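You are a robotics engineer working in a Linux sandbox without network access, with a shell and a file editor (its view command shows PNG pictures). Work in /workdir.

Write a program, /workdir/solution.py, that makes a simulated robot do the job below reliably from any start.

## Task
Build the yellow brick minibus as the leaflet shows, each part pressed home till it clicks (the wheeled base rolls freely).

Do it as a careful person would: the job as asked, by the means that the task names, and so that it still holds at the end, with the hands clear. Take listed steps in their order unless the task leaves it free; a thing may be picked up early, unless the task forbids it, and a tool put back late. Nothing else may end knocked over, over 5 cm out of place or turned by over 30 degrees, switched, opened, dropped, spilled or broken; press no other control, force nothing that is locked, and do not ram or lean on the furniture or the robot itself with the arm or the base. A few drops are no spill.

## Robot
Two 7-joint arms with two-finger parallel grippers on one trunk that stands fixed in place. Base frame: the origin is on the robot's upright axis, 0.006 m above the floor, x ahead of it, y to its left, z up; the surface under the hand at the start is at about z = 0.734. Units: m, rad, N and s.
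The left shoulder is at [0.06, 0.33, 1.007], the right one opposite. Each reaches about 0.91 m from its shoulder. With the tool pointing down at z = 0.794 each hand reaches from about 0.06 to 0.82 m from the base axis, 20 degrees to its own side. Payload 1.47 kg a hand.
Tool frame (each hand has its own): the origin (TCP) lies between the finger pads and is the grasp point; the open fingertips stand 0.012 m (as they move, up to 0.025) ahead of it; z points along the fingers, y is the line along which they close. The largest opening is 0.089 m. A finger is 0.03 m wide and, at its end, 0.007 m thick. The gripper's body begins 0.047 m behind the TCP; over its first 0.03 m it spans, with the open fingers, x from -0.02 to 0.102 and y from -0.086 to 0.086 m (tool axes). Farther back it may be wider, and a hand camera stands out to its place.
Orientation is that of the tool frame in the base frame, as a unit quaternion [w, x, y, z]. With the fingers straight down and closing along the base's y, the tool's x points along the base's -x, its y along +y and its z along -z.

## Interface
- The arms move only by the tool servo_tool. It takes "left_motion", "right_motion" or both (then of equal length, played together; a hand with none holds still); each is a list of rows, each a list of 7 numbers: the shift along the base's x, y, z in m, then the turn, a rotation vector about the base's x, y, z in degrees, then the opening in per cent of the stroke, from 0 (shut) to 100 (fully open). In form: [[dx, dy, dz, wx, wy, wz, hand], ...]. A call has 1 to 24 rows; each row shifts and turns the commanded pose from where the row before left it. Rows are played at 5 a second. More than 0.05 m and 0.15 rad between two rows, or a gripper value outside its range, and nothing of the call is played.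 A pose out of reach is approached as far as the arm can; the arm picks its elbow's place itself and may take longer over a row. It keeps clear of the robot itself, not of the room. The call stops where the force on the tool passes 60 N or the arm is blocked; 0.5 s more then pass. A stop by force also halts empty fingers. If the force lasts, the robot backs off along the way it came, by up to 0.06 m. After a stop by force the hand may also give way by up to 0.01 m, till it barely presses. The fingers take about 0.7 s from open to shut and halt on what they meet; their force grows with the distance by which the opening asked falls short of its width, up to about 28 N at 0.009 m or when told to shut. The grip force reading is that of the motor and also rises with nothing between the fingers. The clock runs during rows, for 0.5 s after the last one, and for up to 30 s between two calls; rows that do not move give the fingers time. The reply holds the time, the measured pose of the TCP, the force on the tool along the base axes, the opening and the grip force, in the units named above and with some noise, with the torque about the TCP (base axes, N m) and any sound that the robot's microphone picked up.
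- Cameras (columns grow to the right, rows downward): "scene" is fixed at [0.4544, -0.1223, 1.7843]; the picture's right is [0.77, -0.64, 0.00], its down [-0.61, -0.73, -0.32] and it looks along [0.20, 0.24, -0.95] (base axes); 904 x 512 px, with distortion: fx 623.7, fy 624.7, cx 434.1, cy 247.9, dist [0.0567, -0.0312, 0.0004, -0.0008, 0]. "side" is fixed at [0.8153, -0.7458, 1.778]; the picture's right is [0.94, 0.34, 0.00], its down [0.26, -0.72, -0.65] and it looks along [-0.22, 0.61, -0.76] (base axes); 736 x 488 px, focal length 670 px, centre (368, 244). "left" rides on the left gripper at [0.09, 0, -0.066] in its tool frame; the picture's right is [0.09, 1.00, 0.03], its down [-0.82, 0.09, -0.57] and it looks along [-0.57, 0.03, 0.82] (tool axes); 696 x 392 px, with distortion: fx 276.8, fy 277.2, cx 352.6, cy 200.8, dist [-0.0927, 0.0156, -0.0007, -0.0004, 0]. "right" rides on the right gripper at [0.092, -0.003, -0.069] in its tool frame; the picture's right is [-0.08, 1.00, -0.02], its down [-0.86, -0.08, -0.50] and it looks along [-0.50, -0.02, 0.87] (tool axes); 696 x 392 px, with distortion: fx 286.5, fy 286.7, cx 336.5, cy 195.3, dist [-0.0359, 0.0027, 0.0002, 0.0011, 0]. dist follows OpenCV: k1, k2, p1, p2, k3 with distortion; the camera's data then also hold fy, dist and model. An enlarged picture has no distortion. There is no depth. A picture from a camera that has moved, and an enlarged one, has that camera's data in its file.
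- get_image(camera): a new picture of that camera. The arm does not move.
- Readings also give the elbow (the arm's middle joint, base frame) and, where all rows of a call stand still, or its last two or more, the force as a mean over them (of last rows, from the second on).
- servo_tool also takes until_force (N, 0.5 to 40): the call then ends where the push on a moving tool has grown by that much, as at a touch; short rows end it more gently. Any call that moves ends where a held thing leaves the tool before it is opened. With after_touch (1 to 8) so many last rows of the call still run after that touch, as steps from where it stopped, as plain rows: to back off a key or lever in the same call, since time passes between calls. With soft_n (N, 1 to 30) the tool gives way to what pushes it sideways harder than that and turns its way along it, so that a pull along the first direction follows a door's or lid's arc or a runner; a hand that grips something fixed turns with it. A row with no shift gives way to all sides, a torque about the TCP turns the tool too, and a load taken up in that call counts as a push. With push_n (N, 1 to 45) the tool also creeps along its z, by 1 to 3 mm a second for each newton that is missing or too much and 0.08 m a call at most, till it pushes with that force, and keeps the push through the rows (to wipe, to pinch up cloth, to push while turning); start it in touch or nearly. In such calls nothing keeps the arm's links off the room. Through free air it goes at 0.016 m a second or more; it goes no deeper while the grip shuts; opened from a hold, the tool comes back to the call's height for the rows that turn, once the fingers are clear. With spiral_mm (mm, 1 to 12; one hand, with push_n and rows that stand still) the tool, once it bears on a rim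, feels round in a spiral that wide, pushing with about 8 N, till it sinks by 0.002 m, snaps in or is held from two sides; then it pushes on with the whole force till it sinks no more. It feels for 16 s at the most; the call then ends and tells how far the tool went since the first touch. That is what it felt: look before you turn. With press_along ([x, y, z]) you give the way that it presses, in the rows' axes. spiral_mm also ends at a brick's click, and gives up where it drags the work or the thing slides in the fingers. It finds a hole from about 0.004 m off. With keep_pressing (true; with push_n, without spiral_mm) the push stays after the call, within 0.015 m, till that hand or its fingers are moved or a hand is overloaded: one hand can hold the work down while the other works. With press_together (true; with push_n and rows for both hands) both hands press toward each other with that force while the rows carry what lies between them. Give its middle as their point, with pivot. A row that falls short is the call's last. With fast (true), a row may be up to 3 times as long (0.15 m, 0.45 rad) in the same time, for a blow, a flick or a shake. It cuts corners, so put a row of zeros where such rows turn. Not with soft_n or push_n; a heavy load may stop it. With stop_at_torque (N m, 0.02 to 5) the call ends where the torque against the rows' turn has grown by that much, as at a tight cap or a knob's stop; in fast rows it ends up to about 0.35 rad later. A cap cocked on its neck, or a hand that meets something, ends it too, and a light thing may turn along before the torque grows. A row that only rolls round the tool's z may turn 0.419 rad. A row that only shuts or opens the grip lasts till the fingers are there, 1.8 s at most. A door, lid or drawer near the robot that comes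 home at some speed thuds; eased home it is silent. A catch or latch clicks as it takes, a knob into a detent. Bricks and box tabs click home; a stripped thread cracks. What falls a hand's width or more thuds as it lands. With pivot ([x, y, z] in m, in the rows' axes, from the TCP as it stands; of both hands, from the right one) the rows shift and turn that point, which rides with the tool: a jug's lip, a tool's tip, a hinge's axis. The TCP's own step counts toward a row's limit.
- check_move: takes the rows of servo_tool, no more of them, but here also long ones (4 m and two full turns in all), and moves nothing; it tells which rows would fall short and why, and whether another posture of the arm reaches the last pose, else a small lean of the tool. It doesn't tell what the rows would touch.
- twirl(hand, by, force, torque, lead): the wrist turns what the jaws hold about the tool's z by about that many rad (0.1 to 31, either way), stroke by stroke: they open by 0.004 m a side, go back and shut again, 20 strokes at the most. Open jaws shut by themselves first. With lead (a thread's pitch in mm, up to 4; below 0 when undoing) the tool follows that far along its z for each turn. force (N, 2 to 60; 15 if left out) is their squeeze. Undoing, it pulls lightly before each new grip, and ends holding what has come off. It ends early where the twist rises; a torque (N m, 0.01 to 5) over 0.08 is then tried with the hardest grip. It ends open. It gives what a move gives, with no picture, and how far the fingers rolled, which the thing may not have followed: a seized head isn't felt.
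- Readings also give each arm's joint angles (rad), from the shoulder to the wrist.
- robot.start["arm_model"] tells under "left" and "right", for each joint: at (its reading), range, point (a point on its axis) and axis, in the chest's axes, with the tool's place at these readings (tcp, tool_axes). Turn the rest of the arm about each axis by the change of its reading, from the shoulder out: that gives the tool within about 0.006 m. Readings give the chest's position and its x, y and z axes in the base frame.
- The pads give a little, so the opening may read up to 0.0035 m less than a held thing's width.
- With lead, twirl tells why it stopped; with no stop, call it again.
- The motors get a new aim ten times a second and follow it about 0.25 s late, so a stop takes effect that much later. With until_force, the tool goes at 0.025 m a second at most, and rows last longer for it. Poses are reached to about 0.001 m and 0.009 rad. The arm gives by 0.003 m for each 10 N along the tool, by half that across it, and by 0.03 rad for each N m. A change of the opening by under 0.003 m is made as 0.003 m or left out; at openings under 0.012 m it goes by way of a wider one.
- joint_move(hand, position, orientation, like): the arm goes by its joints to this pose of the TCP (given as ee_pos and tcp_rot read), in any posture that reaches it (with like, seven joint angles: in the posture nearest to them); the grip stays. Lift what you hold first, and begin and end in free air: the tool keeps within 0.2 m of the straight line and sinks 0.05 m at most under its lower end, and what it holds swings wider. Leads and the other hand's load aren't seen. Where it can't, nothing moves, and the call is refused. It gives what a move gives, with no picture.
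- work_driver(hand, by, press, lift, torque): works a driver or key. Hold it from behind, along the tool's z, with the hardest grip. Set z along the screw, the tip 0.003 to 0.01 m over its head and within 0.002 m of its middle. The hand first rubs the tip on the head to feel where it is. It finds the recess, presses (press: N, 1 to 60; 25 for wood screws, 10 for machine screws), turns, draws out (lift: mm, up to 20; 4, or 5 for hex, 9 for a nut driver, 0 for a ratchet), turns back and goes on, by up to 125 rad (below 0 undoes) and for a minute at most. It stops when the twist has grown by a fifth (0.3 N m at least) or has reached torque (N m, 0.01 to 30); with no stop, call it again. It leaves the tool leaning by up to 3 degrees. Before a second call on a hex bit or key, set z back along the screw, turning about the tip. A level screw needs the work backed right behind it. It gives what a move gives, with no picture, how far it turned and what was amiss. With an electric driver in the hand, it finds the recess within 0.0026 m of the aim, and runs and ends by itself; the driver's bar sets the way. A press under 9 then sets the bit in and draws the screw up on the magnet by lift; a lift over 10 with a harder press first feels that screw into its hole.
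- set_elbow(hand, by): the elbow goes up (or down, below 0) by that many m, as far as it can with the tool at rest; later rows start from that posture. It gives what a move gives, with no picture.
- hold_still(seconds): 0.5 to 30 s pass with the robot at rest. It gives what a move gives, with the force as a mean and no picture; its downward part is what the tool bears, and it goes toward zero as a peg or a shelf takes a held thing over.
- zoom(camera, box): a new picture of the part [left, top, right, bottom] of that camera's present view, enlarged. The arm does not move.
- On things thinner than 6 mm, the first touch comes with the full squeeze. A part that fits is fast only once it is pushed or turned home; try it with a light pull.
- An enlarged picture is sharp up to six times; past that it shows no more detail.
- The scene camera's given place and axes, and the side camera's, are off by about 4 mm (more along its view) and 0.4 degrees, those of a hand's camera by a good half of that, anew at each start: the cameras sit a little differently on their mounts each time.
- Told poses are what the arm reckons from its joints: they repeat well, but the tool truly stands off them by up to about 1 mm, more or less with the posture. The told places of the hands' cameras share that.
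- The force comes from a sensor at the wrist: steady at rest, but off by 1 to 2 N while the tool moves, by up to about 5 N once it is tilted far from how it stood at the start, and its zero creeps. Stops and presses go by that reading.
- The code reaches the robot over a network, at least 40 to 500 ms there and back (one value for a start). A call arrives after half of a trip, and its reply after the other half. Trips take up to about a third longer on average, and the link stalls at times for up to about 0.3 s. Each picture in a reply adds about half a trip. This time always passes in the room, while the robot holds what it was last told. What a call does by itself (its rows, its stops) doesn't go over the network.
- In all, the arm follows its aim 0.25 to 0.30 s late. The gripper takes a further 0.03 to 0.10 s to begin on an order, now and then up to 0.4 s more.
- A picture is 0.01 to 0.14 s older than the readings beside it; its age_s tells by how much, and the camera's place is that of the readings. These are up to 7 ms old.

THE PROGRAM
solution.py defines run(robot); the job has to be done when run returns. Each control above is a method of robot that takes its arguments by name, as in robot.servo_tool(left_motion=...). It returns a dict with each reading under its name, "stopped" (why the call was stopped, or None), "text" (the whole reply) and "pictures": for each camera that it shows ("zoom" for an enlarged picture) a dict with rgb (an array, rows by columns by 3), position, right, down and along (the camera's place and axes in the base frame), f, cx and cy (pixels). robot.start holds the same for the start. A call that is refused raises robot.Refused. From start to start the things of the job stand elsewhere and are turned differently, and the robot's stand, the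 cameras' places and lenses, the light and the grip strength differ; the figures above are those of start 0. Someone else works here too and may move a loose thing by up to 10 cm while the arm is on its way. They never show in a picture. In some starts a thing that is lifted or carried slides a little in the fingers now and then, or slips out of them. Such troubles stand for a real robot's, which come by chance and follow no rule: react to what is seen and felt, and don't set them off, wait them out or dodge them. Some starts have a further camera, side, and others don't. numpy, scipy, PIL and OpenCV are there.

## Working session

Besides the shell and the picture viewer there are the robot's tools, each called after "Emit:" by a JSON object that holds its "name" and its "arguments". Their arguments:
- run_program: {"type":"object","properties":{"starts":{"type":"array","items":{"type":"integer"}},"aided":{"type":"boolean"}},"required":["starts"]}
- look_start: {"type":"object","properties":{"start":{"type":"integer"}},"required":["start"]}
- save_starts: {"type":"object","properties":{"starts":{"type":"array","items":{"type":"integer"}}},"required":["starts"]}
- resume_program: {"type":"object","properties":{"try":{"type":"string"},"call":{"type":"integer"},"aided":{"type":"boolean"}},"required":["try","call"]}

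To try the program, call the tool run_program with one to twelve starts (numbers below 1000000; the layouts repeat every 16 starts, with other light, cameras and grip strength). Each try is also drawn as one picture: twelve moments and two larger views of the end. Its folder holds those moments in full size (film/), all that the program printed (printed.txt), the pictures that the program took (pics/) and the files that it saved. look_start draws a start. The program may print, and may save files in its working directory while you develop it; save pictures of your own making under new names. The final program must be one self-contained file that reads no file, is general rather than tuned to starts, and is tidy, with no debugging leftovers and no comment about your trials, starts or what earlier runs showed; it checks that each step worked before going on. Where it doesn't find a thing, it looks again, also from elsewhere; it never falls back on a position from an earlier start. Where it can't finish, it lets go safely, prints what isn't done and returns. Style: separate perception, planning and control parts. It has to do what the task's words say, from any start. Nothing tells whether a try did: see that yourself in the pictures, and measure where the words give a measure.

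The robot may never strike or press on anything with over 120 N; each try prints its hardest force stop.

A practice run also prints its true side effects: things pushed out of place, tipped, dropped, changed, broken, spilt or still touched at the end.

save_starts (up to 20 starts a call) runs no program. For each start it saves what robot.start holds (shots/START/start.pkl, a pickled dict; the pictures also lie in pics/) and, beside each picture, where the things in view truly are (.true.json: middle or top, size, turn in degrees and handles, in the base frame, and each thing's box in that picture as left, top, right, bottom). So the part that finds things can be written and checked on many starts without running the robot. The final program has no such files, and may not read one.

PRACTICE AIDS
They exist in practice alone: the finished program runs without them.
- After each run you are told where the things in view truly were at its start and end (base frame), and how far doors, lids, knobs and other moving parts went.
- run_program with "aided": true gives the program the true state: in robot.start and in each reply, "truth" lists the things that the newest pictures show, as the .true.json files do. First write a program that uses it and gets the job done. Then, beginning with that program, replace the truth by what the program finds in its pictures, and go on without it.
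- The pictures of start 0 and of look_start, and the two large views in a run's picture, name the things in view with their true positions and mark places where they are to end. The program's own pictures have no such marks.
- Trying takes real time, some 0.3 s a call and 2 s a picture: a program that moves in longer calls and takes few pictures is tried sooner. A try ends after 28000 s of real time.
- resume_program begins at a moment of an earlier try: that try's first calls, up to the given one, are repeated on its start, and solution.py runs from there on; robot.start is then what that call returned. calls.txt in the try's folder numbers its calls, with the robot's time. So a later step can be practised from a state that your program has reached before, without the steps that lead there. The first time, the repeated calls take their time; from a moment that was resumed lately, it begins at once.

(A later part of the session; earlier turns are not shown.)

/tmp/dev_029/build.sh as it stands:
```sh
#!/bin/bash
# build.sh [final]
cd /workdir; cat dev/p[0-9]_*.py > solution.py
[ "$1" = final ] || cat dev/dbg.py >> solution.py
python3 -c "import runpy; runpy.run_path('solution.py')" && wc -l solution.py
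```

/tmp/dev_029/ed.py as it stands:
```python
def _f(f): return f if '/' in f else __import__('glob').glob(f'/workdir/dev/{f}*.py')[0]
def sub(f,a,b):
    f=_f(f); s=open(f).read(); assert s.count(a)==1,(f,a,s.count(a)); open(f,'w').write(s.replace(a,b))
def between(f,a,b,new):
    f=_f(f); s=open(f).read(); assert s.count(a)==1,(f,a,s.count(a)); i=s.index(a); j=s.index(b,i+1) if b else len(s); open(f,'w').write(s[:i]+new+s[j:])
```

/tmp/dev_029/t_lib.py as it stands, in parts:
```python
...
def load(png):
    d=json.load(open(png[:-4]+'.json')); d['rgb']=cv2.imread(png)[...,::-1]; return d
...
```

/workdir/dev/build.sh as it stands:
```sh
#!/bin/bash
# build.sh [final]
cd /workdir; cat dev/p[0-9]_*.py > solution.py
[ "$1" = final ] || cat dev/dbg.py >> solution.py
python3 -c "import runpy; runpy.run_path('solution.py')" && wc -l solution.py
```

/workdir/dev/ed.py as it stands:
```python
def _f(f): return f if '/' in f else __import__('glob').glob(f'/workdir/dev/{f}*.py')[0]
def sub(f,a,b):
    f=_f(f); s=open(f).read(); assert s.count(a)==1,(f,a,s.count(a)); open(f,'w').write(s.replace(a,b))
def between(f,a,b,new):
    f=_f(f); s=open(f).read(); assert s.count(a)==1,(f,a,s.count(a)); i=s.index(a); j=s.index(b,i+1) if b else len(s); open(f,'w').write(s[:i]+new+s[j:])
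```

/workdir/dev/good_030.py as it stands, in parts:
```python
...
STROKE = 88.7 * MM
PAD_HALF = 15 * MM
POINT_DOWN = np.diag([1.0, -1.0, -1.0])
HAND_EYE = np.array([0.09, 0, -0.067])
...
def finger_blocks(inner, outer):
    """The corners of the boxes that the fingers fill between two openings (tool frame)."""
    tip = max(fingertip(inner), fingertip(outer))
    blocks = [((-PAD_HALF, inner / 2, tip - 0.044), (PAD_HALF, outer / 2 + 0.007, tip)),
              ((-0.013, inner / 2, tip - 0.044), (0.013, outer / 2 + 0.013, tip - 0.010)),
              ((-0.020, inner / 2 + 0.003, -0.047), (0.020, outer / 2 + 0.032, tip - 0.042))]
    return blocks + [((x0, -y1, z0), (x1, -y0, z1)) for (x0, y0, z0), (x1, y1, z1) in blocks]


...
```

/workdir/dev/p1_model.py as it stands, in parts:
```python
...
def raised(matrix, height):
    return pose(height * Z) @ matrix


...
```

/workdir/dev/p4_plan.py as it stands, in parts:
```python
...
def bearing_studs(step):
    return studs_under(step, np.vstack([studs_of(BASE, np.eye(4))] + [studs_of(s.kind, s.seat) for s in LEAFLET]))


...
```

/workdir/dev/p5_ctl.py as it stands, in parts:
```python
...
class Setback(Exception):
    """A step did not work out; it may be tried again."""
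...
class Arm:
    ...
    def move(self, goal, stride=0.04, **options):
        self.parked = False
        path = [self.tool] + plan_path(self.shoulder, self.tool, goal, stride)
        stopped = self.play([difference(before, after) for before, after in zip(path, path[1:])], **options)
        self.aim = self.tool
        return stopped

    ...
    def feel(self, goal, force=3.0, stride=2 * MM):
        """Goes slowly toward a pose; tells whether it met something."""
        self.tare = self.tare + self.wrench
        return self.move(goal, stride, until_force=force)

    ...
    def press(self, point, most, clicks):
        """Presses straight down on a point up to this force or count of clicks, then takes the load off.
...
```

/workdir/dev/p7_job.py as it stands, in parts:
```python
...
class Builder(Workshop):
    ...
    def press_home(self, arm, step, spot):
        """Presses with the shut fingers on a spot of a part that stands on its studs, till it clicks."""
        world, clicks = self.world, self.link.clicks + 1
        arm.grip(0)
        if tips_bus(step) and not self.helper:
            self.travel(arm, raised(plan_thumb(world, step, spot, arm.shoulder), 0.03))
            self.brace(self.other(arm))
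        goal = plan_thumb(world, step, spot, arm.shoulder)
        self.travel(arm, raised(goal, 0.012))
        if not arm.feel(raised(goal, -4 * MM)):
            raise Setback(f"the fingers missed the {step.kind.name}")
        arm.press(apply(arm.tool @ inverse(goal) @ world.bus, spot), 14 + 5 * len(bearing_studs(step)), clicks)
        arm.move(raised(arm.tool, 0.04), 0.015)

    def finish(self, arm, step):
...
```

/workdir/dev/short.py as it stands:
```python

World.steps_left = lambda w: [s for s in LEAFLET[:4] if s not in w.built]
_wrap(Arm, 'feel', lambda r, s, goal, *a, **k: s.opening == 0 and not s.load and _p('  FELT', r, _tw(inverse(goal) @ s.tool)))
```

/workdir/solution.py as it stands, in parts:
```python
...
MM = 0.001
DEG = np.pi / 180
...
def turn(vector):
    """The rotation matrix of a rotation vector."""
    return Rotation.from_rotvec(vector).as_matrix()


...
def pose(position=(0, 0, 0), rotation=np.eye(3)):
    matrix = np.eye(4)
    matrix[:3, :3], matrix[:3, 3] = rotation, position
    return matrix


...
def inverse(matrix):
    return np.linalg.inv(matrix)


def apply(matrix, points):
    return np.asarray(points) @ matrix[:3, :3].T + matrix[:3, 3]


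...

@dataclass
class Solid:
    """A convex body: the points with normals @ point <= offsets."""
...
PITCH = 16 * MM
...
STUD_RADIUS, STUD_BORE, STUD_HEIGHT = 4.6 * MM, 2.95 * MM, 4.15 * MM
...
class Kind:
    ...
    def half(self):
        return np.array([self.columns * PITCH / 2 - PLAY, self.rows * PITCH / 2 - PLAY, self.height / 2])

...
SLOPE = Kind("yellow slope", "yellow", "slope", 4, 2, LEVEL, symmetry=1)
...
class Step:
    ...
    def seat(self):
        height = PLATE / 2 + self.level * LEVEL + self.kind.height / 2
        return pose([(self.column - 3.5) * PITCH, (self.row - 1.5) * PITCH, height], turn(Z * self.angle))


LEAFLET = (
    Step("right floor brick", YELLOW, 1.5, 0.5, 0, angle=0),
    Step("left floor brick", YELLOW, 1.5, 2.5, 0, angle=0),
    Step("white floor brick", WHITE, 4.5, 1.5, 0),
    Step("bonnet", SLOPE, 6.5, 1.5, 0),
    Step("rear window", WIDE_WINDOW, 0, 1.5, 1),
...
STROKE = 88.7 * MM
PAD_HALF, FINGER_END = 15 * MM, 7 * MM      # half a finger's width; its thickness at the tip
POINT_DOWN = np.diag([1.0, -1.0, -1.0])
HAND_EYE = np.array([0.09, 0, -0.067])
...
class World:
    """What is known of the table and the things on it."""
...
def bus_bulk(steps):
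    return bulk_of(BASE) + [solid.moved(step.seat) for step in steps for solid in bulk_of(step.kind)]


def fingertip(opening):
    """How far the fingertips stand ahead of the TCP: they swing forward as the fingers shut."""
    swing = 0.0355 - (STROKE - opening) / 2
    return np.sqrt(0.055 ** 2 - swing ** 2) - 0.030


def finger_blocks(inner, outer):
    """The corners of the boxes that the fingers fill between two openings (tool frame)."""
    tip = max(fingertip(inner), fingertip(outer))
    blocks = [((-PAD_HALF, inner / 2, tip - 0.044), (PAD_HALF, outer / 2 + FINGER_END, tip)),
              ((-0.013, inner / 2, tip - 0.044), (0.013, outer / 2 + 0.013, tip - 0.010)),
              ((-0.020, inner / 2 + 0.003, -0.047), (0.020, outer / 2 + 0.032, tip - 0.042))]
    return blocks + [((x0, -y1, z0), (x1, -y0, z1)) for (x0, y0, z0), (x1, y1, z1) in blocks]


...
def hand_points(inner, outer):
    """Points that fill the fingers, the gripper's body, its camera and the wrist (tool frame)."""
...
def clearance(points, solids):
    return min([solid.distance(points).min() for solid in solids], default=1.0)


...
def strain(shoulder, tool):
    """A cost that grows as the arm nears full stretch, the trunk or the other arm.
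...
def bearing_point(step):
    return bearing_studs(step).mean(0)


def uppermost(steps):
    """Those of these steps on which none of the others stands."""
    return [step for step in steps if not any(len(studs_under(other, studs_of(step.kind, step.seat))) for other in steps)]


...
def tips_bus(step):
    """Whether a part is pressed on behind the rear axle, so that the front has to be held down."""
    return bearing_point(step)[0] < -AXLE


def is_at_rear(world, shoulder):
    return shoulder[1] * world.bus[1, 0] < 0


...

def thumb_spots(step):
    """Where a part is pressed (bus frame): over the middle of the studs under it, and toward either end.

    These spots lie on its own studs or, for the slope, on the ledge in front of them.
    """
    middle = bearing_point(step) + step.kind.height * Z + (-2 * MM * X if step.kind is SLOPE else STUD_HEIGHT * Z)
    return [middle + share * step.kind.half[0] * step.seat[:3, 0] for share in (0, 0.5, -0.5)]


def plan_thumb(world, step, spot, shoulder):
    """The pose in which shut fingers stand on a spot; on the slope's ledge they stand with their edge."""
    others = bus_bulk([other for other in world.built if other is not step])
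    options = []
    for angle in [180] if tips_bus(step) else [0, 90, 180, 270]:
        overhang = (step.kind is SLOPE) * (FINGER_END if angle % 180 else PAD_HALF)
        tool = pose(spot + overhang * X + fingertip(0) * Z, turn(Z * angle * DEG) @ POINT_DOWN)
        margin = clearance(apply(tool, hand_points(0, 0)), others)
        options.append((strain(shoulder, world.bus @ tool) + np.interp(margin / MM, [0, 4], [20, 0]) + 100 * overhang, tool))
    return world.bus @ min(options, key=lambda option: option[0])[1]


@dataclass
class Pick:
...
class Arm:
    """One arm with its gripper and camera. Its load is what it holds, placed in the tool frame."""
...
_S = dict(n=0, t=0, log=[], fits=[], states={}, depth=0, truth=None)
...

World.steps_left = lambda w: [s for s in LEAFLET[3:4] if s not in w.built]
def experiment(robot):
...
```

Emit:
{"name": "run_program", "arguments": {"starts": [25]}}

```text
start 25: the program ran to its end; ended at 1505 s after 646 calls; force stops 0; side effects: none; picture: runs/033_start25/film.png
truly, at the start (base frame, m): dark grey wheeled base middle [0.606, 0.057, 0.753], turned -30.0 degrees; yellow two-by-four brick middle [0.787, -0.28, 0.751], turned -71.0 degrees; yellow two-by-four brick middle [0.693, 0.303, 0.751], turned -117.0 degrees; white two-by-four brick middle [0.595, -0.28, 0.751], turned 178.0 degrees; yellow two-by-four sloped brick middle [0.638, -0.201, 0.751], turned -148.0 degrees; blue one-by-four window frame middle [0.689, -0.182, 0.761], turned 123.0 degrees; blue one-by-two window frame middle [0.704, -0.323, 0.761], turned -65.0 degrees; blue one-by-two window frame middle [0.552, 0.195, 0.761], turned -71.0 degrees; blue one-by-four window frame middle [0.693, -0.266, 0.761], turned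 178.0 degrees; yellow two-by-four brick middle [0.619, 0.425, 0.751], turned -70.0 degrees; white two-by-four brick middle [0.662, -0.413, 0.751], turned -158.0 degrees; yellow two-by-four brick middle [0.552, 0.4, 0.751], turned 27.0 degrees; orange round brick middle [0.552, 0.303, 0.751], turned -79.0 degrees; crayons middle [0.534, -0.818, 0.761], turned 0.0 degrees; toy wheel middle [0.584, 0.116, 0.749], turned to -0.0 degrees (shut 0.0, open 360.0); toy wheel middle [0.543, 0.047, 0.749], turned to -0.0 degrees (shut 0.0, open 360.0)
truly, at the end (base frame, m): dark grey wheeled base middle [0.417, -0.32, 0.753], turned 1.0 degrees; yellow two-by-four brick middle [0.787, -0.28, 0.751], turned -71.0 degrees; yellow two-by-four brick middle [0.536, 0.063, 0.747], turned -120.0 degrees; white two-by-four brick middle [0.596, -0.28, 0.751], turned 178.0 degrees; yellow two-by-four sloped brick middle [0.543, -0.071, 0.747], turned -152.0 degrees; blue one-by-four window frame middle [0.689, -0.182, 0.761], turned 123.0 degrees; blue one-by-two window frame middle [0.704, -0.323, 0.761], turned -65.0 degrees; blue one-by-two window frame middle [0.552, 0.195, 0.761], turned -71.0 degrees; blue one-by-four window frame middle [0.693, -0.266, 0.761], turned 178.0 degrees; yellow two-by-four brick middle [0.465, -0.319, 0.782], turned -89.0 degrees; white two-by-four brick middle [0.662, -0.413, 0.751], turned -158.0 degrees; yellow two-by-four brick middle [0.44, 0.16, 0.747], turned 66.0 degrees; orange round brick middle [0.552, 0.303, 0.751], turned -79.0 degrees; right brick tray middle [0.652, 0.324, 0.743], turned -82.0 degrees; toy wheel middle [0.369, -0.361, 0.749], turned to 99.5 degrees (shut 0.0, open 360.0); toy wheel middle [0.467, -0.359, 0.749],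 turned to 329.9 degrees (shut 0.0, open 360.0)
truly, parts that move: toy wheel turns from 0 (shut) to 360 (open) degrees: -0 at the start, -0 to -0 on the way, -0 at the end; toy wheel turns from 0 (shut) to 360 (open) degrees: -0 at the start, -0 to -0 on the way, -0 at the end; toy wheel turns from 0 (shut) to 360 (open) degrees: -0 at the start, -0 to -0 on the way, -0 at the end; toy wheel turns from 0 (shut) to 360 (open) degrees: -0 at the start, -0 to -0 on the way, -0 at the end; toy wheel turns from 0 (shut) to 360 (open) degrees: 1.7 at the start, 1.7 to 1.7 on the way, 1.7 at the end; toy wheel turns from 0 (shut) to 360 (open) degrees: 4.2 at the start, 4.2 to 4.2 on the way, 4.2 at the end; toy wheel turns from 0 (shut) to 360 (open) degrees: 1.8 at the start, 1.8 to 1.8 on the way, 1.8 at the end; toy wheel turns from 0 (shut) to 360 (open) degrees: 1.7 at the start, 1.7 to 1.7 on the way, 1.7 at the end
```

```bash
cd /workdir && grep -vE "press |sight" runs/033_start25/printed.txt | cut -c1-170 | head -32; grep PROBE runs/033_start25/printed.txt | cut -c1-170
```

```text
 11     8   find_bus 0.647294835051069 [608.1  58.  760.6] h-30.1 t0.7
 11     8   detect ['yellow sl 0.67', 'yellow sl 0.67', 'yellow sl 0.67', 'yellow sl 0.66', 'yellow sl 0.64']
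 11     8   pick left cost 8.0 direct False w 64 open 82 at [608.1  58.  760.6] h-30.1 t0.0 grasp [ 0.  0. 12.] h0.0 t0.0
 13    36   close 0.00 [ 0.09 -2.33  4.4 ][-0.   0.   0.1] up [ 0. -0.  1.]
 13    36   pick left cost 8.0 direct False w 64 open 82 at [608.2  55.6 765. ] h-30.0 t0.0 grasp [ 0.  0. 12.] h0.0 t0.0
 17    46   took w 63.6 err [-0.06  0.21  0.08][ 0.14  0.08 -0.38] F [-0.7 -0.4 -0.2]
 36    82   mount [0.34 0.69 3.64][ 0.16 -0.23  0.01] base [456.6   2.2 761.8] h-89.7 t0.1 misfit 0.64 6
 50   111   mount [0.41 1.18 3.59][-0.07 -0.06 -0.05] base [456.3   1.9 762.1] h-89.7 t0.1 misfit 0.49 6
 62   117   detect ['yellow sl 0.67', 'yellow sl 0.67', 'yellow sl 0.68', 'yellow sl 0.66', 'yellow sl 0.64']
 62   117   pick None
 62   117 STEP 3 bonnet
 62   117   pick left cost 11.4 direct False w 32 open 50 at [618.  423.7 748.6] h109.6 t0.0 grasp [ 0.  0. 17.] h180.0 t0.0
 64   131   detect ['yellow sl 0.65']
 64   131   close 0.65 [0.42 0.91 1.31][-0.   0.   0.3] up [0. 0. 1.]
 64   131   pick left cost 8.7 direct True w 64 open 74 at [618.4 424.6 749.9] h109.9 t0.0 grasp [-0.  -2.5 23.9] h-90.0 t0.0
 66   136   detect ['yellow sl 0.64', 'yellow sl 0.61']
 66   136   close 0.68 [ 1.08  0.34 -0.45][  0.    0.  179.7] up [ 0. -0.  1.]
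 66   136   pick left cost 5.3 direct True w 64 open 68 at [619.5 425.  749.5] h-70.4 t0.0 grasp [ 0.   0.  23.9] h90.0 t0.0
 70   146   took w 63.6 err [-0.17  0.21  0.  ][-0.02  0.11 -0.23] F [-0.5 -0.2  0. ]
 78   159   PRESS 30.81838498110269
 88   172   SEATED q 0.58 0.73 [0.21 0.06 3.18][-0.   0.1 -0.2] bus [457.7   5.3 762.1] h-89.6 t0.2 bonnet
 91   181   PRESS 54
 97   188   SEATED q 0.63 0.58 [-0.16  0.19  3.01][-0.   0.4  0.1] bus [457.8 -19.6 761.7] h-89.6 t0.2 bonnet
100   194   PRESS 54
106   202   SEATED q 0.70 0.58 [-0.    0.19  3.19][ 0.3 -0.1  0.1] bus [457.9 -55.6 761.8] h-89.5 t0.1 bonnet
109   209   PRESS 54
115   216   SEATED q 0.62 0.59 [-0.09  0.1   3.01][-0.1  0.3  0.1] bus [458.2 -77.7 761.7] h-89.6 t0.2 bonnet
115   216   pick right cost 1.2 direct True w 64 open 82 at [ 458.6 -125.7  779.6] h-179.6 t0.2 grasp [ 0.   0.  16.9] h-90.0 t0.0
119   227   detect []
119   227   close 0.61 [-0.04  0.08  1.01][   0.1    0.4 -180. ] up [ 0. -0.  1.]
119   227   pick right cost 2.2 direct True w 64 open 82 at [ 458.5 -125.6  780.6] h0.4 t0.0 grasp [ 0.   0.  16.9] h-90.0 t0.0
122   236   detect []
```

```bash
cd /workdir && sed -i 's/for s in LEAFLET\[3:4\] if/for s in (LEAFLET[3], LEAFLET[0]) if/' solution.py && tail -32 solution.py > dev/e4.py && head -3 dev/e4.py
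```

```text
    print(' ' * 2600)

World.steps_left = lambda w: [s for s in (LEAFLET[3], LEAFLET[0]) if s not in w.built]
```

Emit:
{"name": "run_program", "arguments": {"starts": [25]}}

```text
start 25: the program ran to its end; ended at 714 s after 464 calls; force stops 0; side effects: none; picture: runs/034_start25/film.png
truly, at the start (base frame, m): dark grey wheeled base middle [0.606, 0.057, 0.753], turned -30.0 degrees; yellow two-by-four brick middle [0.787, -0.28, 0.751], turned -71.0 degrees; yellow two-by-four brick middle [0.693, 0.303, 0.751], turned -117.0 degrees; white two-by-four brick middle [0.595, -0.28, 0.751], turned 178.0 degrees; yellow two-by-four sloped brick middle [0.638, -0.201, 0.751], turned -148.0 degrees; blue one-by-four window frame middle [0.689, -0.182, 0.761], turned 123.0 degrees; blue one-by-two window frame middle [0.704, -0.323, 0.761], turned -65.0 degrees; blue one-by-two window frame middle [0.552, 0.195, 0.761], turned -71.0 degrees; blue one-by-four window frame middle [0.693, -0.266, 0.761], turned 178.0 degrees; yellow two-by-four brick middle [0.619, 0.425, 0.751], turned -70.0 degrees; white two-by-four brick middle [0.662, -0.413, 0.751], turned -158.0 degrees; yellow two-by-four brick middle [0.552, 0.4, 0.751], turned 27.0 degrees; orange round brick middle [0.552, 0.303, 0.751], turned -79.0 degrees; crayons middle [0.534, -0.818, 0.761], turned 0.0 degrees; toy wheel middle [0.584, 0.116, 0.749], turned to -0.0 degrees (shut 0.0, open 360.0); toy wheel middle [0.543, 0.047, 0.749], turned to -0.0 degrees (shut 0.0, open 360.0)
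truly, at the end (base frame, m): dark grey wheeled base middle [0.456, 0.036, 0.753], turned -90.0 degrees; yellow two-by-four brick middle [0.787, -0.28, 0.751], turned -71.0 degrees; yellow two-by-four brick middle [0.693, 0.303, 0.751], turned -117.0 degrees; white two-by-four brick middle [0.595, -0.28, 0.751], turned 178.0 degrees; yellow two-by-four sloped brick middle [0.456, -0.012, 0.779], turned -90.0 degrees; blue one-by-four window frame middle [0.689, -0.182, 0.761], turned 123.0 degrees; blue one-by-two window frame middle [0.704, -0.323, 0.761], turned -65.0 degrees; blue one-by-two window frame middle [0.552, 0.195, 0.761], turned -71.0 degrees; blue one-by-four window frame middle [0.693, -0.266, 0.761], turned 178.0 degrees; yellow two-by-four brick middle [0.44, 0.068, 0.779], turned -90.0 degrees; white two-by-four brick middle [0.662, -0.413, 0.751], turned -158.0 degrees; yellow two-by-four brick middle [0.552, 0.4, 0.751], turned 27.0 degrees; orange round brick middle [0.552, 0.303, 0.751], turned -79.0 degrees; toy wheel middle [0.496, -0.012, 0.749], turned to -130.5 degrees (shut 0.0, open 360.0); toy wheel middle [0.416, -0.013, 0.749], turned to -142.3 degrees (shut 0.0, open 360.0); toy wheel middle [0.496, 0.086, 0.749], turned to -131.4 degrees (shut 0.0, open 360.0)
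truly, parts that move: toy wheel turns from 0 (shut) to 360 (open) degrees: -0 at the start, -0 to -0 on the way, -0 at the end; toy wheel turns from 0 (shut) to 360 (open) degrees: -0 at the start, -0 to 0.1 on the way, 0.1 at the end; toy wheel turns from 0 (shut) to 360 (open) degrees: -0 at the start, -0 to 0.2 on the way, 0.2 at the end; toy wheel turns from 0 (shut) to 360 (open) degrees: -0 at the start, -0 to -0 on the way, -0 at the end; toy wheel turns from 0 (shut) to 360 (open) degrees: -0.7 at the start, -0.7 to -0.7 on the way, -0.7 at the end; toy wheel turns from 0 (shut) to 360 (open) degrees: -0.8 at the start, -0.8 to -0.8 on the way, -0.8 at the end; toy wheel turns from 0 (shut) to 360 (open) degrees: -0.2 at the start, -0.2 to -0.2 on the way, -0.2 at the end; toy wheel turns from 0 (shut) to 360 (open) degrees: -0.3 at the start, -0.3 to -0.3 on the way, -0.3 at the end
```

```bash
cd /workdir && grep -E "PROBE|SETBACK|heard" runs/034_start25/printed.txt | cut -c1-150; grep -B5 PROBE runs/034_start25/printed.txt | grep "press " | awk 'NR%4==3' | cut -c1-150
```

```text
 80   154    ! ['heard: click'] None
119   221    ! ['heard: click'] None
147   264 PROBE 90 47 0 True [ 0.5  -0.37  4.65] [-0.4  -0.97  4.55] bus [-0.36 -0.07 -0.04][-0.01  0.05  0.01]
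164   287 PROBE 90 48.5 0 True [0.5  0.07 4.62] [-0.6   0.27  4.52] bus [-0.77  0.1   0.13][ 0.01 -0.01 -0.01]
180   309 PROBE 90 49.5 0 True [0.4  0.28 0.35] [ 0.4  -0.42  0.46] bus [-1.99  0.08 -0.07][-0.01  0.02  0.02]
188   321 PROBE 90 50.5 0 False [ 0.3  -0.54 -2.51] [ 0.3  -0.54 -2.51] bus [-6.3  -0.14  0.27][ 0.02 -0.03  0.  ]
205   345 PROBE 90 51.5 0 True [ 0.72 -0.19  0.24] [ 0.52 -0.09  0.24] bus [-0.46 -0.18 -0.24][-0.01  0.04  0.  ]
213   357 PROBE 90 52.5 0 False [ 0.16 -0.04 -3.28] [ 0.16 -0.04 -3.28] bus [-5.28  0.35 -0.09][ 0.03  0.01 -0.01]
231   384 PROBE 0 55 0 True [0.07 0.4  4.03] [ 0.07 -0.1   3.93] bus [-0.21 -0.06 -0.13][-0.01 -0.02 -0.02]
247   406 PROBE 0 57 0 True [-0.18 -0.84  3.95] [-0.08 -0.14  4.05] bus [-0.47  0.02  0.16][-0.02  0.01  0.  ]
264   430 PROBE 0 58.5 0 True [-0.13  0.53  0.04] [-0.23  0.03  0.05] bus [-2.72  0.37 -0.12][ 0.01  0.03 -0.01]
280   453 PROBE 0 59.5 0 True [ 0.64  0.17 -0.21] [-0.66  0.08 -0.01] bus [-1.34 -0.21 -0.05][-0.06 -0.01  0.03]
296   475 PROBE 0 60.5 0 True [ 0.01  0.21 -0.25] [-0.09 -0.79 -0.15] bus [-0.18  0.23  0.01][ 0.05 -0.02 -0.02]
312   498 PROBE 0 61.5 0 True [ 0.33 -0.55  0.1 ] [-0.07 -0.75 -0.1 ] bus [-0.11 -0.03 -0.02][-0.   -0.02 -0.  ]
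331   524 PROBE 45 38 0 True [-0.11 -0.21  4.57] [ 0.69 -1.33  0.48] bus [-2.39  0.02  0.04][-0.02  0.01 -0.  ]
348   548 PROBE 45 40 0 True [ 0.49 -0.05  0.64] [0.69 0.35 0.44] bus [-4.54 -0.08 -0.06][ 0.01 -0.    0.02]
365   571 PROBE 45 42 0 True [0.52 0.06 0.44] [0.12 0.16 0.44] bus [-0.44 -0.03  0.23][ 0.01  0.02 -0.05]
382   595 PROBE 45 44 0 True [0.4  0.33 0.19] [-0.1  -0.07  0.39] bus [-0.46  0.13 -0.06][ 0.04  0.01 -0.01]
401   624 PROBE 0 52 26 True [ 0.36 -0.44  3.41] [1.06 1.26 4.31] bus [ 1.45 -0.18  0.16][-0.01  0.01 -0.01]
418   650 PROBE 0 55 26 True [0.1  0.35 3.69] [ 0.6  -0.35  2.19] bus [ 0.67  0.18 -0.22][ 0.01 -0.03  0.02]
434   672 PROBE 0 57 26 True [0.87 0.47 2.72] [ 0.06 -1.84  0.13] bus [-3.4   0.05  0.02][0.01 0.   0.01]
463   712 PROBE 0 59 26 True [0.06 0.22 0.3 ] [0.96 1.51 0.1 ] bus [-2.65 -0.03 -0.07][-0.01 -0.02  0.02]
143   259      press [-0.3  0.  -1.5  0.1 -0.1 -0.2] [ 0.  -0.3 -0.3  0.2 -0.   0.3] [-1.    0.1  40.2   0.14  0.02  0.03]
160   282      press [-0.2  0.5 -1.5  0.2  0.2  0.1] [ 0.2  0.2 -0.3  0.   0.2  0.3] [ 0.6   0.2  40.2   0.15 -0.08  0.02]
176   304      press [-1.3  1.1 -4.   0.1  0.1  0. ] [-0.1  0.1 -0.5 -0.1 -0.1 -0. ] [-0.5   0.1  39.1   0.13  0.08  0.03]
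201   340      press [-0.5  0.2 -1.5  0.1  0.1 -0.1] [ 0.1 -0.5 -0.7 -0.2 -0.   0.1] [-0.2   0.1  40.4   0.15  0.13  0.01]
227   379      press [-1.3  1.3 -3.8 -0.1  0.3 -0.1] [-0.1  0.5 -0.4  0.1 -0.1  0. ] [ 0.2   0.1  38.9   0.53 -0.04 -0.02]
243   401      press [-0.9  1.1 -4.   0.   0.3  0.2] [ 0.  -0.3 -0.5  0.6 -0.1 -0. ] [-0.8  -0.1  39.3   0.6   0.03 -0.02]
260   425      press [-0.4  0.7 -1.5 -0.   0.2  0.1] [ 0.  -0.1 -0.3  0.1 -0.2 -0.2] [ 0.5  -0.1  39.9   0.55 -0.03  0.  ]
276   448      press [-1.1  1.5 -3.2 -0.   0.2  0.1] [ 0.   0.5  0.  -0.1  0.2 -0.2] [-0.1   0.3  39.    0.49 -0.03  0.01]
292   470      press [-1.1  1.3 -3.   0.1  0.3  0.1] [-0.2 -0.1 -0.3  0.2 -0.2  0.3] [-0.3   0.3  39.3   0.51  0.09 -0.03]
308   492      press [-1.4  1.  -3.  -0.1  0.2  0. ] [-0.2  0.  -0.3  0.2 -0.3 -0. ] [-0.7   0.1  39.2   0.55  0.05  0.02]
327   519      press [-0.9  0.6 -3.1  0.1  0.3 -0.1] [-1.1 -0.7 -4.3  0.1  0.1  0.1] [-1.3   0.1  39.    0.31  0.4   0.02]
344   542      press [-0.6  0.4 -1.5  0.   0.1  0. ] [ 0.4  0.  -0.6  0.1 -0.  -0.1] [ 0.4   0.   41.2   0.49  0.32  0.  ]
361   566      press [-0.4  0.4 -1.5  0.1  0.1  0.1] [ 0.2 -0.2 -0.3  0.   0.1  0.3] [ 0.7   0.1  41.3   0.38  0.36 -0.05]
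378   589      press [ 0.3  0.2 -1.5 -0.1  0.2 -0. ] [-0.3  0.  -0.2  0.2 -0.1  0. ] [ 0.1  -0.1  39.8   0.44  0.3   0.01]
398   621      press [ 9.9 -8.4 27.8 -0.3 -1.8 -0.1] [ 1.7 -0.7  0.9  0.3 -0.5  0.1] [-0.3  -0.1   0.2   0.01 -0.01  0.  ]
429   666      press [-0.8  1.5 -4.   0.   0.4  0. ] [-1.6 -0.5 -2.9  0.5  0.2  0. ] [-2.6   0.   32.2   0.44  0.36  0.06]
459   706      press [-1.5  1.2 -4.   0.1  0.3  0.2] [ 0.6 -1.  -0.8  0.4 -0.4 -0.1] [ 1.7  -0.5  34.    0.56 -0.19 -0.14]
```

```bash
cd /workdir/dev && cat > /tmp/e.py <<'EOF'
from ed import *
between('p4', 'def thumb_spots(', '@dataclass\nclass Pick', '''def thumb_spots(step):
    """Where a part is pressed (bus frame): over the middle of the studs under it, then toward either end.

    The slope is pressed on its own studs, then on the ledge in front of them, which lies nearer its middle.
    """
    top = bearing_point(step) + step.kind.height * Z
    if step.kind is SLOPE:
        return [top - back * MM * X for back in (8, 3.2, 2)]
    return [top + STUD_HEIGHT * Z + share * step.kind.half[0] * step.seat[:3, 0] for share in (0, 0.5, -0.5)]


def plan_thumb(world, step, spot, shoulder):
    """The pose in which shut fingers stand on a spot; on the slope, with their narrow side."""
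    angles = [180] if tips_bus(step) else [0, 180] if step.kind is SLOPE else [0, 90, 180, 270]
    middle = spot + PAD_HALF * X * (step.kind is SLOPE) + fingertip(0) * Z
    others = bus_bulk([other for other in world.built if other is not step])
    tools = [pose(middle, turn(Z * angle * DEG) @ POINT_DOWN) for angle in angles]
    return world.bus @ min(tools, key=lambda tool: strain(shoulder, world.bus @ tool)
                           + np.interp(clearance(apply(tool, hand_points(0, 0)), others) / MM, [0, 4], [20, 0]))


''')
sub('p4', 'PAD_HALF, FINGER_END = 15 * MM, 7 * MM      # half a finger\'s width; its thickness at the tip\n', 'PAD_HALF = 15 * MM\n')
sub('p4', 'outer / 2 + FINGER_END, tip)', 'outer / 2 + 0.007, tip)')
EOF
PYTHONPATH=. python3 /tmp/e.py; cd .. && bash dev/build.sh final && cat > /tmp/t.py <<'EOF'
import sys; sys.path.insert(0,'/workdir')
from solution import *
np.set_printoptions(precision=1,suppress=True)
SH={'l':np.array([.06,.33,1.007]),'r':np.array([.06,-.33,1.007])}
worst={}
for bx,by,h in ((.45,.05,-90),(.415,.09,-90),(.45,0,90),(.5,-.05,90)):
  for n in range(1,13):
    w=World(); w.bus=pose([bx,by,.765],turn(Z*h*DEG)); w.built=LEAFLET[:n]
    for st in uppermost(w.built):
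        for i,sp in enumerate(thumb_spots(st)):
            for s,sh in SH.items():
                if tips_bus(st) and not is_at_rear(w,sh): continue
                t=plan_thumb(w,st,sp,sh)
                c=clearance(apply(inverse(w.bus)@t,hand_points(0,0)),bus_bulk([o for o in w.built if o is not st]))*1000
                k=(st.title,i); a=worst.get(k,(99,0,0)); worst[k]=(min(a[0],round(c,1)),max(a[1],round(strain(sh,t),1)),n if c<a[0]-.05 else a[2])
for k,v in worst.items(): print(k,*v)
EOF
python3 /tmp/t.py
```

```text
2138 solution.py
('right floor brick', 0) 4.1 0.6 2
('right floor brick', 1) 4.1 0.3 2
('right floor brick', 2) 4.1 0.9 2
('left floor brick', 0) 4.1 0.6 2
('left floor brick', 1) 4.1 0.3 2
('left floor brick', 2) 4.1 0.9 2
('white floor brick', 0) 3.2 0.2 6
('white floor brick', 1) 3.2 0.2 6
('white floor brick', 2) 3.2 0.2 7
('bonnet', 0) 3.2 0.2 11
('bonnet', 1) 6.2 5.6 12
('bonnet', 2) 7.4 5.5 12
('rear window', 0) 9.3 1.8 6
('rear window', 1) 9.2 1.7 6
('rear window', 2) 9.3 1.8 7
('right side window', 0) 3.2 0.3 9
('right side window', 1) 9.1 0.2 9
('right side window', 2) -6.6 0.4 9
('left side window', 0) 3.2 0.3 9
('left side window', 1) 9.1 0.2 9
('left side window', 2) -6.6 0.4 9
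('windscreen', 0) 9.2 0.2 8
('windscreen', 1) 9.2 0.2 8
('windscreen', 2) 9.2 0.2 8
('rear roof brick', 0) 9.2 1.8 10
('rear roof brick', 1) 9.2 1.7 10
('rear roof brick', 2) 9.2 1.8 10
('white roof brick', 0) 3.9 0.3 12
('white roof brick', 1) 3.5 0.3 12
('white roof brick', 2) 3.5 0.3 12
('front roof brick', 0) 9.2 0.2 11
('front roof brick', 1) 9.2 0.2 11
('front roof brick', 2) 9.2 0.2 11
('roof light', 0) 19.2 0.2 12
('roof light', 1) 19.2 0.2 12
('roof light', 2) 19.2 0.2 12
```

```bash
cd /workdir/dev && cat > /tmp/e.py <<'EOF'
from ed import *
sub('p4', '''    return [top + STUD_HEIGHT * Z + share * step.kind.half[0] * step.seat[:3, 0] for share in (0, 0.5, -0.5)]
''', '''    shifts = (0, PITCH, -PITCH) if step.kind.columns > 2 else (0,)
    return [top + STUD_HEIGHT * Z + shift * step.seat[:3, 0] for shift in shifts]
''')
EOF
PYTHONPATH=. python3 /tmp/e.py; cd .. && bash dev/build.sh && cat dev/short.py >> solution.py && cat >> solution.py <<'EOF'
_press = Arm.press
def _limited(s, point, most, clicks):
    if s.load and s.load.kind is SLOPE: most = 10
    elif not s.load and clicks == 4:
        _S['thumbs'] = _S.get('thumbs', 0) + 1
        if _S['thumbs'] == 1: most = 30
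    return _press(s, point, most, clicks)
Arm.press = _limited
EOF
```

```text
2232 solution.py
```

Emit:
{"name": "run_program", "arguments": {"starts": [66,55]}}

```text
start 66: the program ran to its end; ended at 408 s after 243 calls; force stops 1, the hardest at 60 N; side effects: none; picture: runs/035_start66/film.png
truly, at the start (base frame, m): dark grey wheeled base middle [0.69, 0.114, 0.764], turned 74.0 degrees; yellow two-by-four brick middle [0.525, 0.446, 0.762], turned 143.0 degrees; yellow two-by-four brick middle [0.646, 0.258, 0.762], turned -173.0 degrees; white two-by-four brick middle [0.696, -0.218, 0.762], turned -59.0 degrees; yellow two-by-four sloped brick middle [0.783, -0.143, 0.762], turned -12.0 degrees; blue one-by-four window frame middle [0.647, 0.378, 0.771], turned 125.0 degrees; blue one-by-two window frame middle [0.687, 0.313, 0.771], turned -155.0 degrees; blue one-by-two window frame middle [0.635, -0.286, 0.771], turned 36.0 degrees; blue one-by-four window frame middle [0.592, 0.483, 0.771], turned 91.0 degrees; yellow two-by-four brick middle [0.524, 0.36, 0.762], turned 64.0 degrees; white two-by-four brick middle [0.611, 0.553, 0.758], turned 6.0 degrees; yellow two-by-four brick middle [0.688, -0.311, 0.762], turned 18.0 degrees; orange round brick middle [0.609, -0.217, 0.762], turned -90.0 degrees; toy wheel middle [0.665, 0.172, 0.76], turned to 0.0 degrees (shut 0.0, open 360.0); toy wheel middle [0.637, 0.078, 0.76], turned to 0.0 degrees (shut 0.0, open 360.0); left brick tray middle [0.628, 0.386, 0.754], turned -81.0 degrees
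truly, at the end (base frame, m): dark grey wheeled base middle [0.449, 0.058, 0.764], turned 91.0 degrees; yellow two-by-four brick middle [0.432, 0.09, 0.79], turned 91.0 degrees; yellow two-by-four brick middle [0.646, 0.258, 0.762], turned -173.0 degrees; white two-by-four brick middle [0.696, -0.218, 0.762], turned -59.0 degrees; yellow two-by-four sloped brick middle [0.45, 0.01, 0.79], turned -89.0 degrees; blue one-by-four window frame middle [0.647, 0.378, 0.771], turned 125.0 degrees; blue one-by-two window frame middle [0.687, 0.313, 0.771], turned -155.0 degrees; blue one-by-two window frame middle [0.635, -0.286, 0.771], turned 36.0 degrees; blue one-by-four window frame middle [0.592, 0.483, 0.771], turned 91.0 degrees; yellow two-by-four brick middle [0.524, 0.36, 0.762], turned 64.0 degrees; white two-by-four brick middle [0.449, 0.042, 0.79], turned -179.0 degrees; yellow two-by-four brick middle [0.464, 0.09, 0.79], turned -89.0 degrees; orange round brick middle [0.609, -0.217, 0.762], turned -90.0 degrees; left brick tray middle [0.628, 0.386, 0.754], turned -81.0 degrees; toy wheel middle [0.408, 0.106, 0.76], turned to 7.2 degrees (shut 0.0, open 360.0)
truly, parts that move: toy wheel turns from 0 (shut) to 360 (open) degrees: 0 at the start, 0 to 0 on the way, 0 at the end; toy wheel turns from 0 (shut) to 360 (open) degrees: 0 at the start, 0 to 0 on the way, 0 at the end; toy wheel turns from 0 (shut) to 360 (open) degrees: 0 at the start, 0 to 0 on the way, 0 at the end; toy wheel turns from 0 (shut) to 360 (open) degrees: 0 at the start, 0 to 0 on the way, 0 at the end; toy wheel turns from 0 (shut) to 360 (open) degrees: 4.3 at the start, 4.3 to 4.3 on the way, 4.3 at the end; toy wheel turns from 0 (shut) to 360 (open) degrees: -0.2 at the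 start, -0.2 to -0.2 on the way, -0.2 at the end; toy wheel turns from 0 (shut) to 360 (open) degrees: 1.7 at the start, 1.7 to 1.7 on the way, 1.7 at the end; toy wheel turns from 0 (shut) to 360 (open) degrees: 4.2 at the start, 4.2 to 4.2 on the way, 4.2 at the end

start 55: the program ran to its end; ended at 335 s after 225 calls; force stops 0; side effects: none; picture: runs/035_start55/film.png
truly, at the start (base frame, m): dark grey wheeled base middle [0.631, 0.064, 0.761], turned 79.0 degrees; yellow two-by-four brick middle [0.532, 0.453, 0.759], turned -111.0 degrees; yellow two-by-four brick middle [0.633, 0.272, 0.759], turned -26.0 degrees; white two-by-four brick middle [0.661, -0.145, 0.759], turned -71.0 degrees; yellow two-by-four sloped brick middle [0.519, -0.175, 0.759], turned -65.0 degrees; blue one-by-four window frame middle [0.667, 0.47, 0.769], turned 136.0 degrees; blue one-by-two window frame middle [0.592, 0.447, 0.769], turned 127.0 degrees; blue one-by-two window frame middle [0.53, -0.31, 0.769], turned 29.0 degrees; blue one-by-four window frame middle [0.59, 0.375, 0.769], turned 94.0 degrees; yellow two-by-four brick middle [0.653, 0.339, 0.759], turned 104.0 degrees; white two-by-four brick middle [0.522, 0.349, 0.759], turned 73.0 degrees; yellow two-by-four brick middle [0.637, -0.299, 0.759], turned 11.0 degrees; orange round brick middle [0.508, -0.276, 0.759], turned 98.0 degrees; toy wheel middle [0.601, 0.12, 0.757], turned to 0.0 degrees (shut 0.0, open 360.0); toy wheel middle [0.583, 0.023, 0.757], turned to 0.0 degrees (shut 0.0, open 360.0); left brick tray middle [0.634, 0.353, 0.751], turned -95.0 degrees
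truly, at the end (base frame, m): 
truly, parts that move: toy wheel turns from 0 (shut) to 360 (open) degrees: 0 at the start, 0 to 0 on the way, 0 at the end; toy wheel turns from 0 (shut) to 360 (open) degrees: 0 at the start, 0 to 0 on the way, 0 at the end; toy wheel turns from 0 (shut) to 360 (open) degrees: 0 at the start, 0 to 0 on the way, 0 at the end; toy wheel turns from 0 (shut) to 360 (open) degrees: 0 at the start, 0 to 0 on the way, 0 at the end; toy wheel turns from 0 (shut) to 360 (open) degrees: 0.2 at the start, 0.2 to 0.2 on the way, 0.2 at the end; toy wheel turns from 0 (shut) to 360 (open) degrees: -5 at the start, -5 to -5 on the way, -5 at the end; toy wheel turns from 0 (shut) to 360 (open) degrees: 1.1 at the start, 1.1 to 1.1 on the way, 1.1 at the end; toy wheel turns from 0 (shut) to 360 (open) degrees: 0.1 at the start, 0.1 to 0.1 on the way, 0.1 at the end
```

```bash
cd /workdir && for s in 66 55; do echo == $s; awk '/STEP 3/{f=1} f' runs/035_start$s/printed.txt | grep -E -A1 "FELT|heard|SETBACK|bonnet$|CHECKED" | grep -vE "^--|PRESS|floor brick" | cut -c1-190; done; grep -B4 -A3 "60 N\|passed\|force on the tool" runs/035_start66/printed.txt | cut -c1-220 | head -20
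```

```text
== 66
180   314 STEP 3 bonnet
180   314   pick right cost 7.2 direct True w 64 open 82 at [ 783.2 -140.9  759.7] h-101.4 t0.0 grasp [ 0.   1.2 21.5] h90.0 t26.0
203   350   SEATED q 0.70 0.75 [0.03 0.01 3.26][ 0.   0.2 -0.1] bus [448.6  56.9 772.7] h-88.8 t0.1 bonnet
208   362   FELT True [  0.67   0.05 -11.46][0.16 0.28 0.04]
218   372   SEATED q 0.72 0.80 [ 0.08 -0.02  2.67][-0.2 -1.5  0.1] bus [449.   57.4 773.5] h-88.8 t0.5 bonnet
222   379   FELT True [ 1.17  0.32 -6.09][-0.13 -0.06  0.24]
228   385    ! ['heard: click'] stopped in row 1 (right hand): the force on the tool passed its limit at 60 N (the readings are from after the stop); the commanded pose is now the measured o
228   385      press [-1.2 -1.6 -4.  -0.2  0.3  0.1] [ 0.  -0.2 -2.7  0.2  0.  -0.2] [ 0.2   0.    0.4   0.02 -0.    0.  ]
232   389   SEATED q 0.74 0.81 [ 0.02 -0.06  0.01][-0.2 -0.2  0. ] bus [449.   58.1 773.3] h-88.8 t0.5 bonnet
The bonnet is on.
236   398   SEATED q 0.82 0.71 [0.25 0.02 0.18][ 0.1 -0.7 -0. ] bus [448.9  57.1 772.6] h-89.3 t0.1 bonnet
238   402   SEATED q 0.81 0.76 [-0.    0.   -0.03][ 0.1 -0.1  0. ] bus [448.7  57.5 772.2] h-89.3 t0.2 bonnet
238   402   CHECKED 4 clicks 4 missing []
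The minibus is built.
== 55
165   250 STEP 3 bonnet
165   250   pick right cost 1.6 direct True w 64 open 74 at [ 520.2 -174.7  757. ] h-154.2 t0.0 grasp [ 0.   2.5 16.9] h90.0 t0.0
186   284   SEATED q 0.66 0.76 [ 0.12 -0.03  3.39][-0.2 -0.1 -0.1] bus [450.1  45.7 770.1] h89.6 t0.1 bonnet
190   290   FELT True [ -0.44  -0.28 -11.42][-0.28  0.27 -0.1 ]
200   300   SEATED q 0.69 0.76 [ 0.13 -0.03  2.9 ][-0.1 -1.5 -0. ] bus [450.2  46.3 770.1] h89.6 t0.1 bonnet
204   306   FELT True [ 0.08 -0.8  -6.75][-0.12  0.29 -0.11]
210   312    ! ['heard: click'] None
210   312      press [-0.8 -1.5 -4.  -0.   0.   0.2] [ 0.  -1.  -3.  -0.2  0.  -0.3] [ 1.6   0.1  29.   -0.42 -0.01  0.  ]
214   317   SEATED q 0.70 0.77 [ 0.01 -0.04  0.43][-0.1  1.2  0.1] bus [450.   45.1 770.2] h89.6 t0.1 bonnet
The bonnet is on.
218   326   SEATED q 0.74 0.79 [-0.11 -0.02  0.33][-0.1 -0.5 -0. ] bus [449.6  44.6 769.8] h89.6 t0.2 bonnet
220   330   SEATED q 0.73 0.77 [-0.08 -0.1   0.16][-0.1  0.  -0.1] bus [449.9  45.1 769.1] h89.6 t0.1 bonnet
220   330   CHECKED 4 clicks 4 missing []
The minibus is built.
224   381      press [-1.4 -0.2 -4.  -0.3  0.1 -0.1] [-0.2  0.2  0.   0.3  0.   0.2] [-0.8  -0.3  12.6   0.18  0.01 -0.01]
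225   382      press [-1.5 -1.3 -4.  -0.4  0.2 -0.1] [-0.2  0.3  0.   0.1 -0.2  0.2] [-1.1  -0.3  18.7   0.26  0.01  0.  ]
226   383      press [-1.6 -1.4 -4.  -0.2  0.3 -0.1] [-0.1  0.  -0.1  0.4 -0.1  0.2] [ 0.7  -0.2  23.6   0.33 -0.01  0.02]
227   384      press [-0.9 -1.2 -4.  -0.5  0.2 -0.1] [-0.2  0.8  0.   0.  -0.2 -0.2] [-0.2   0.2  29.8   0.35 -0.03 -0.03]
228   385    ! ['heard: click'] stopped in row 1 (right hand): the force on the tool passed its limit at 60 N (the readings are from after the stop); the commanded pose is now the measured one
228   385      press [-1.2 -1.6 -4.  -0.2  0.3  0.1] [ 0.  -0.2 -2.7  0.2  0.  -0.2] [ 0.2   0.    0.4   0.02 -0.    0.  ]
229   386      press [0. 0. 0. 0. 0. 0.] [ 0.2 -0.6 -2.7  0.2  0.  -0.3] [ 0.1  -0.4   0.3   0.06  0.02  0.  ]
232   389   SEATED q 0.74 0.81 [ 0.02 -0.06  0.01][-0.2 -0.2  0. ] bus [449.   58.1 773.3] h-88.8 t0.5 bonnet
```

```bash
cd /workdir/dev && cat > /tmp/e.py <<'EOF'
from ed import *
sub('p4', "The slope is pressed on its own studs, then on the ledge in front of them, which lies nearer its middle.", "The slope's studs lie off its middle, so it is pressed on the narrow ledge in front of them first.")
sub('p4', "(8, 3.2, 2)", "(3.2, 2, 8)")
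sub('p7', '''        if not arm.feel(raised(goal, -4 * MM)):
            raise Setback(f"the fingers missed the {step.kind.name}")
        arm.press(apply(arm.tool @ inverse(goal) @ world.bus, spot), 14 + 5 * len(bearing_studs(step)), clicks)
        arm.move(raised(arm.tool, 0.04), 0.015)
''', '''        if arm.feel(raised(goal, -4 * MM)):
            arm.press(apply(arm.tool @ inverse(goal) @ world.bus, spot), 14 + 5 * len(bearing_studs(step)), clicks)
        arm.move(raised(arm.tool, 0.04), 0.015)
''')
EOF
PYTHONPATH=. python3 /tmp/e.py; cd .. && bash dev/build.sh; cat > dev/chk.sh <<'EOF'
for d in /workdir/runs/$(printf %03d $1)_*; do f=$d/printed.txt
 c=$(grep -o "heard: [^']*" $f | grep -o click | wc -l); p=$(grep -o "heard: [^']*" $f | grep -o pop | wc -l); t=$(grep -o "heard: [^']*" $f | grep -o thud | wc -l)
 echo "$(basename $d) clicks $c pops $p thuds $t | $(grep -E 'Giving|Not done|is built|Traceback' $f | tr '\n' ' ') $(grep -E '^real' $f) | $(grep SETBACK $f | cut -c1-70 | tr '\n' ';')"
done
EOF
```

```text
2231 solution.py
```

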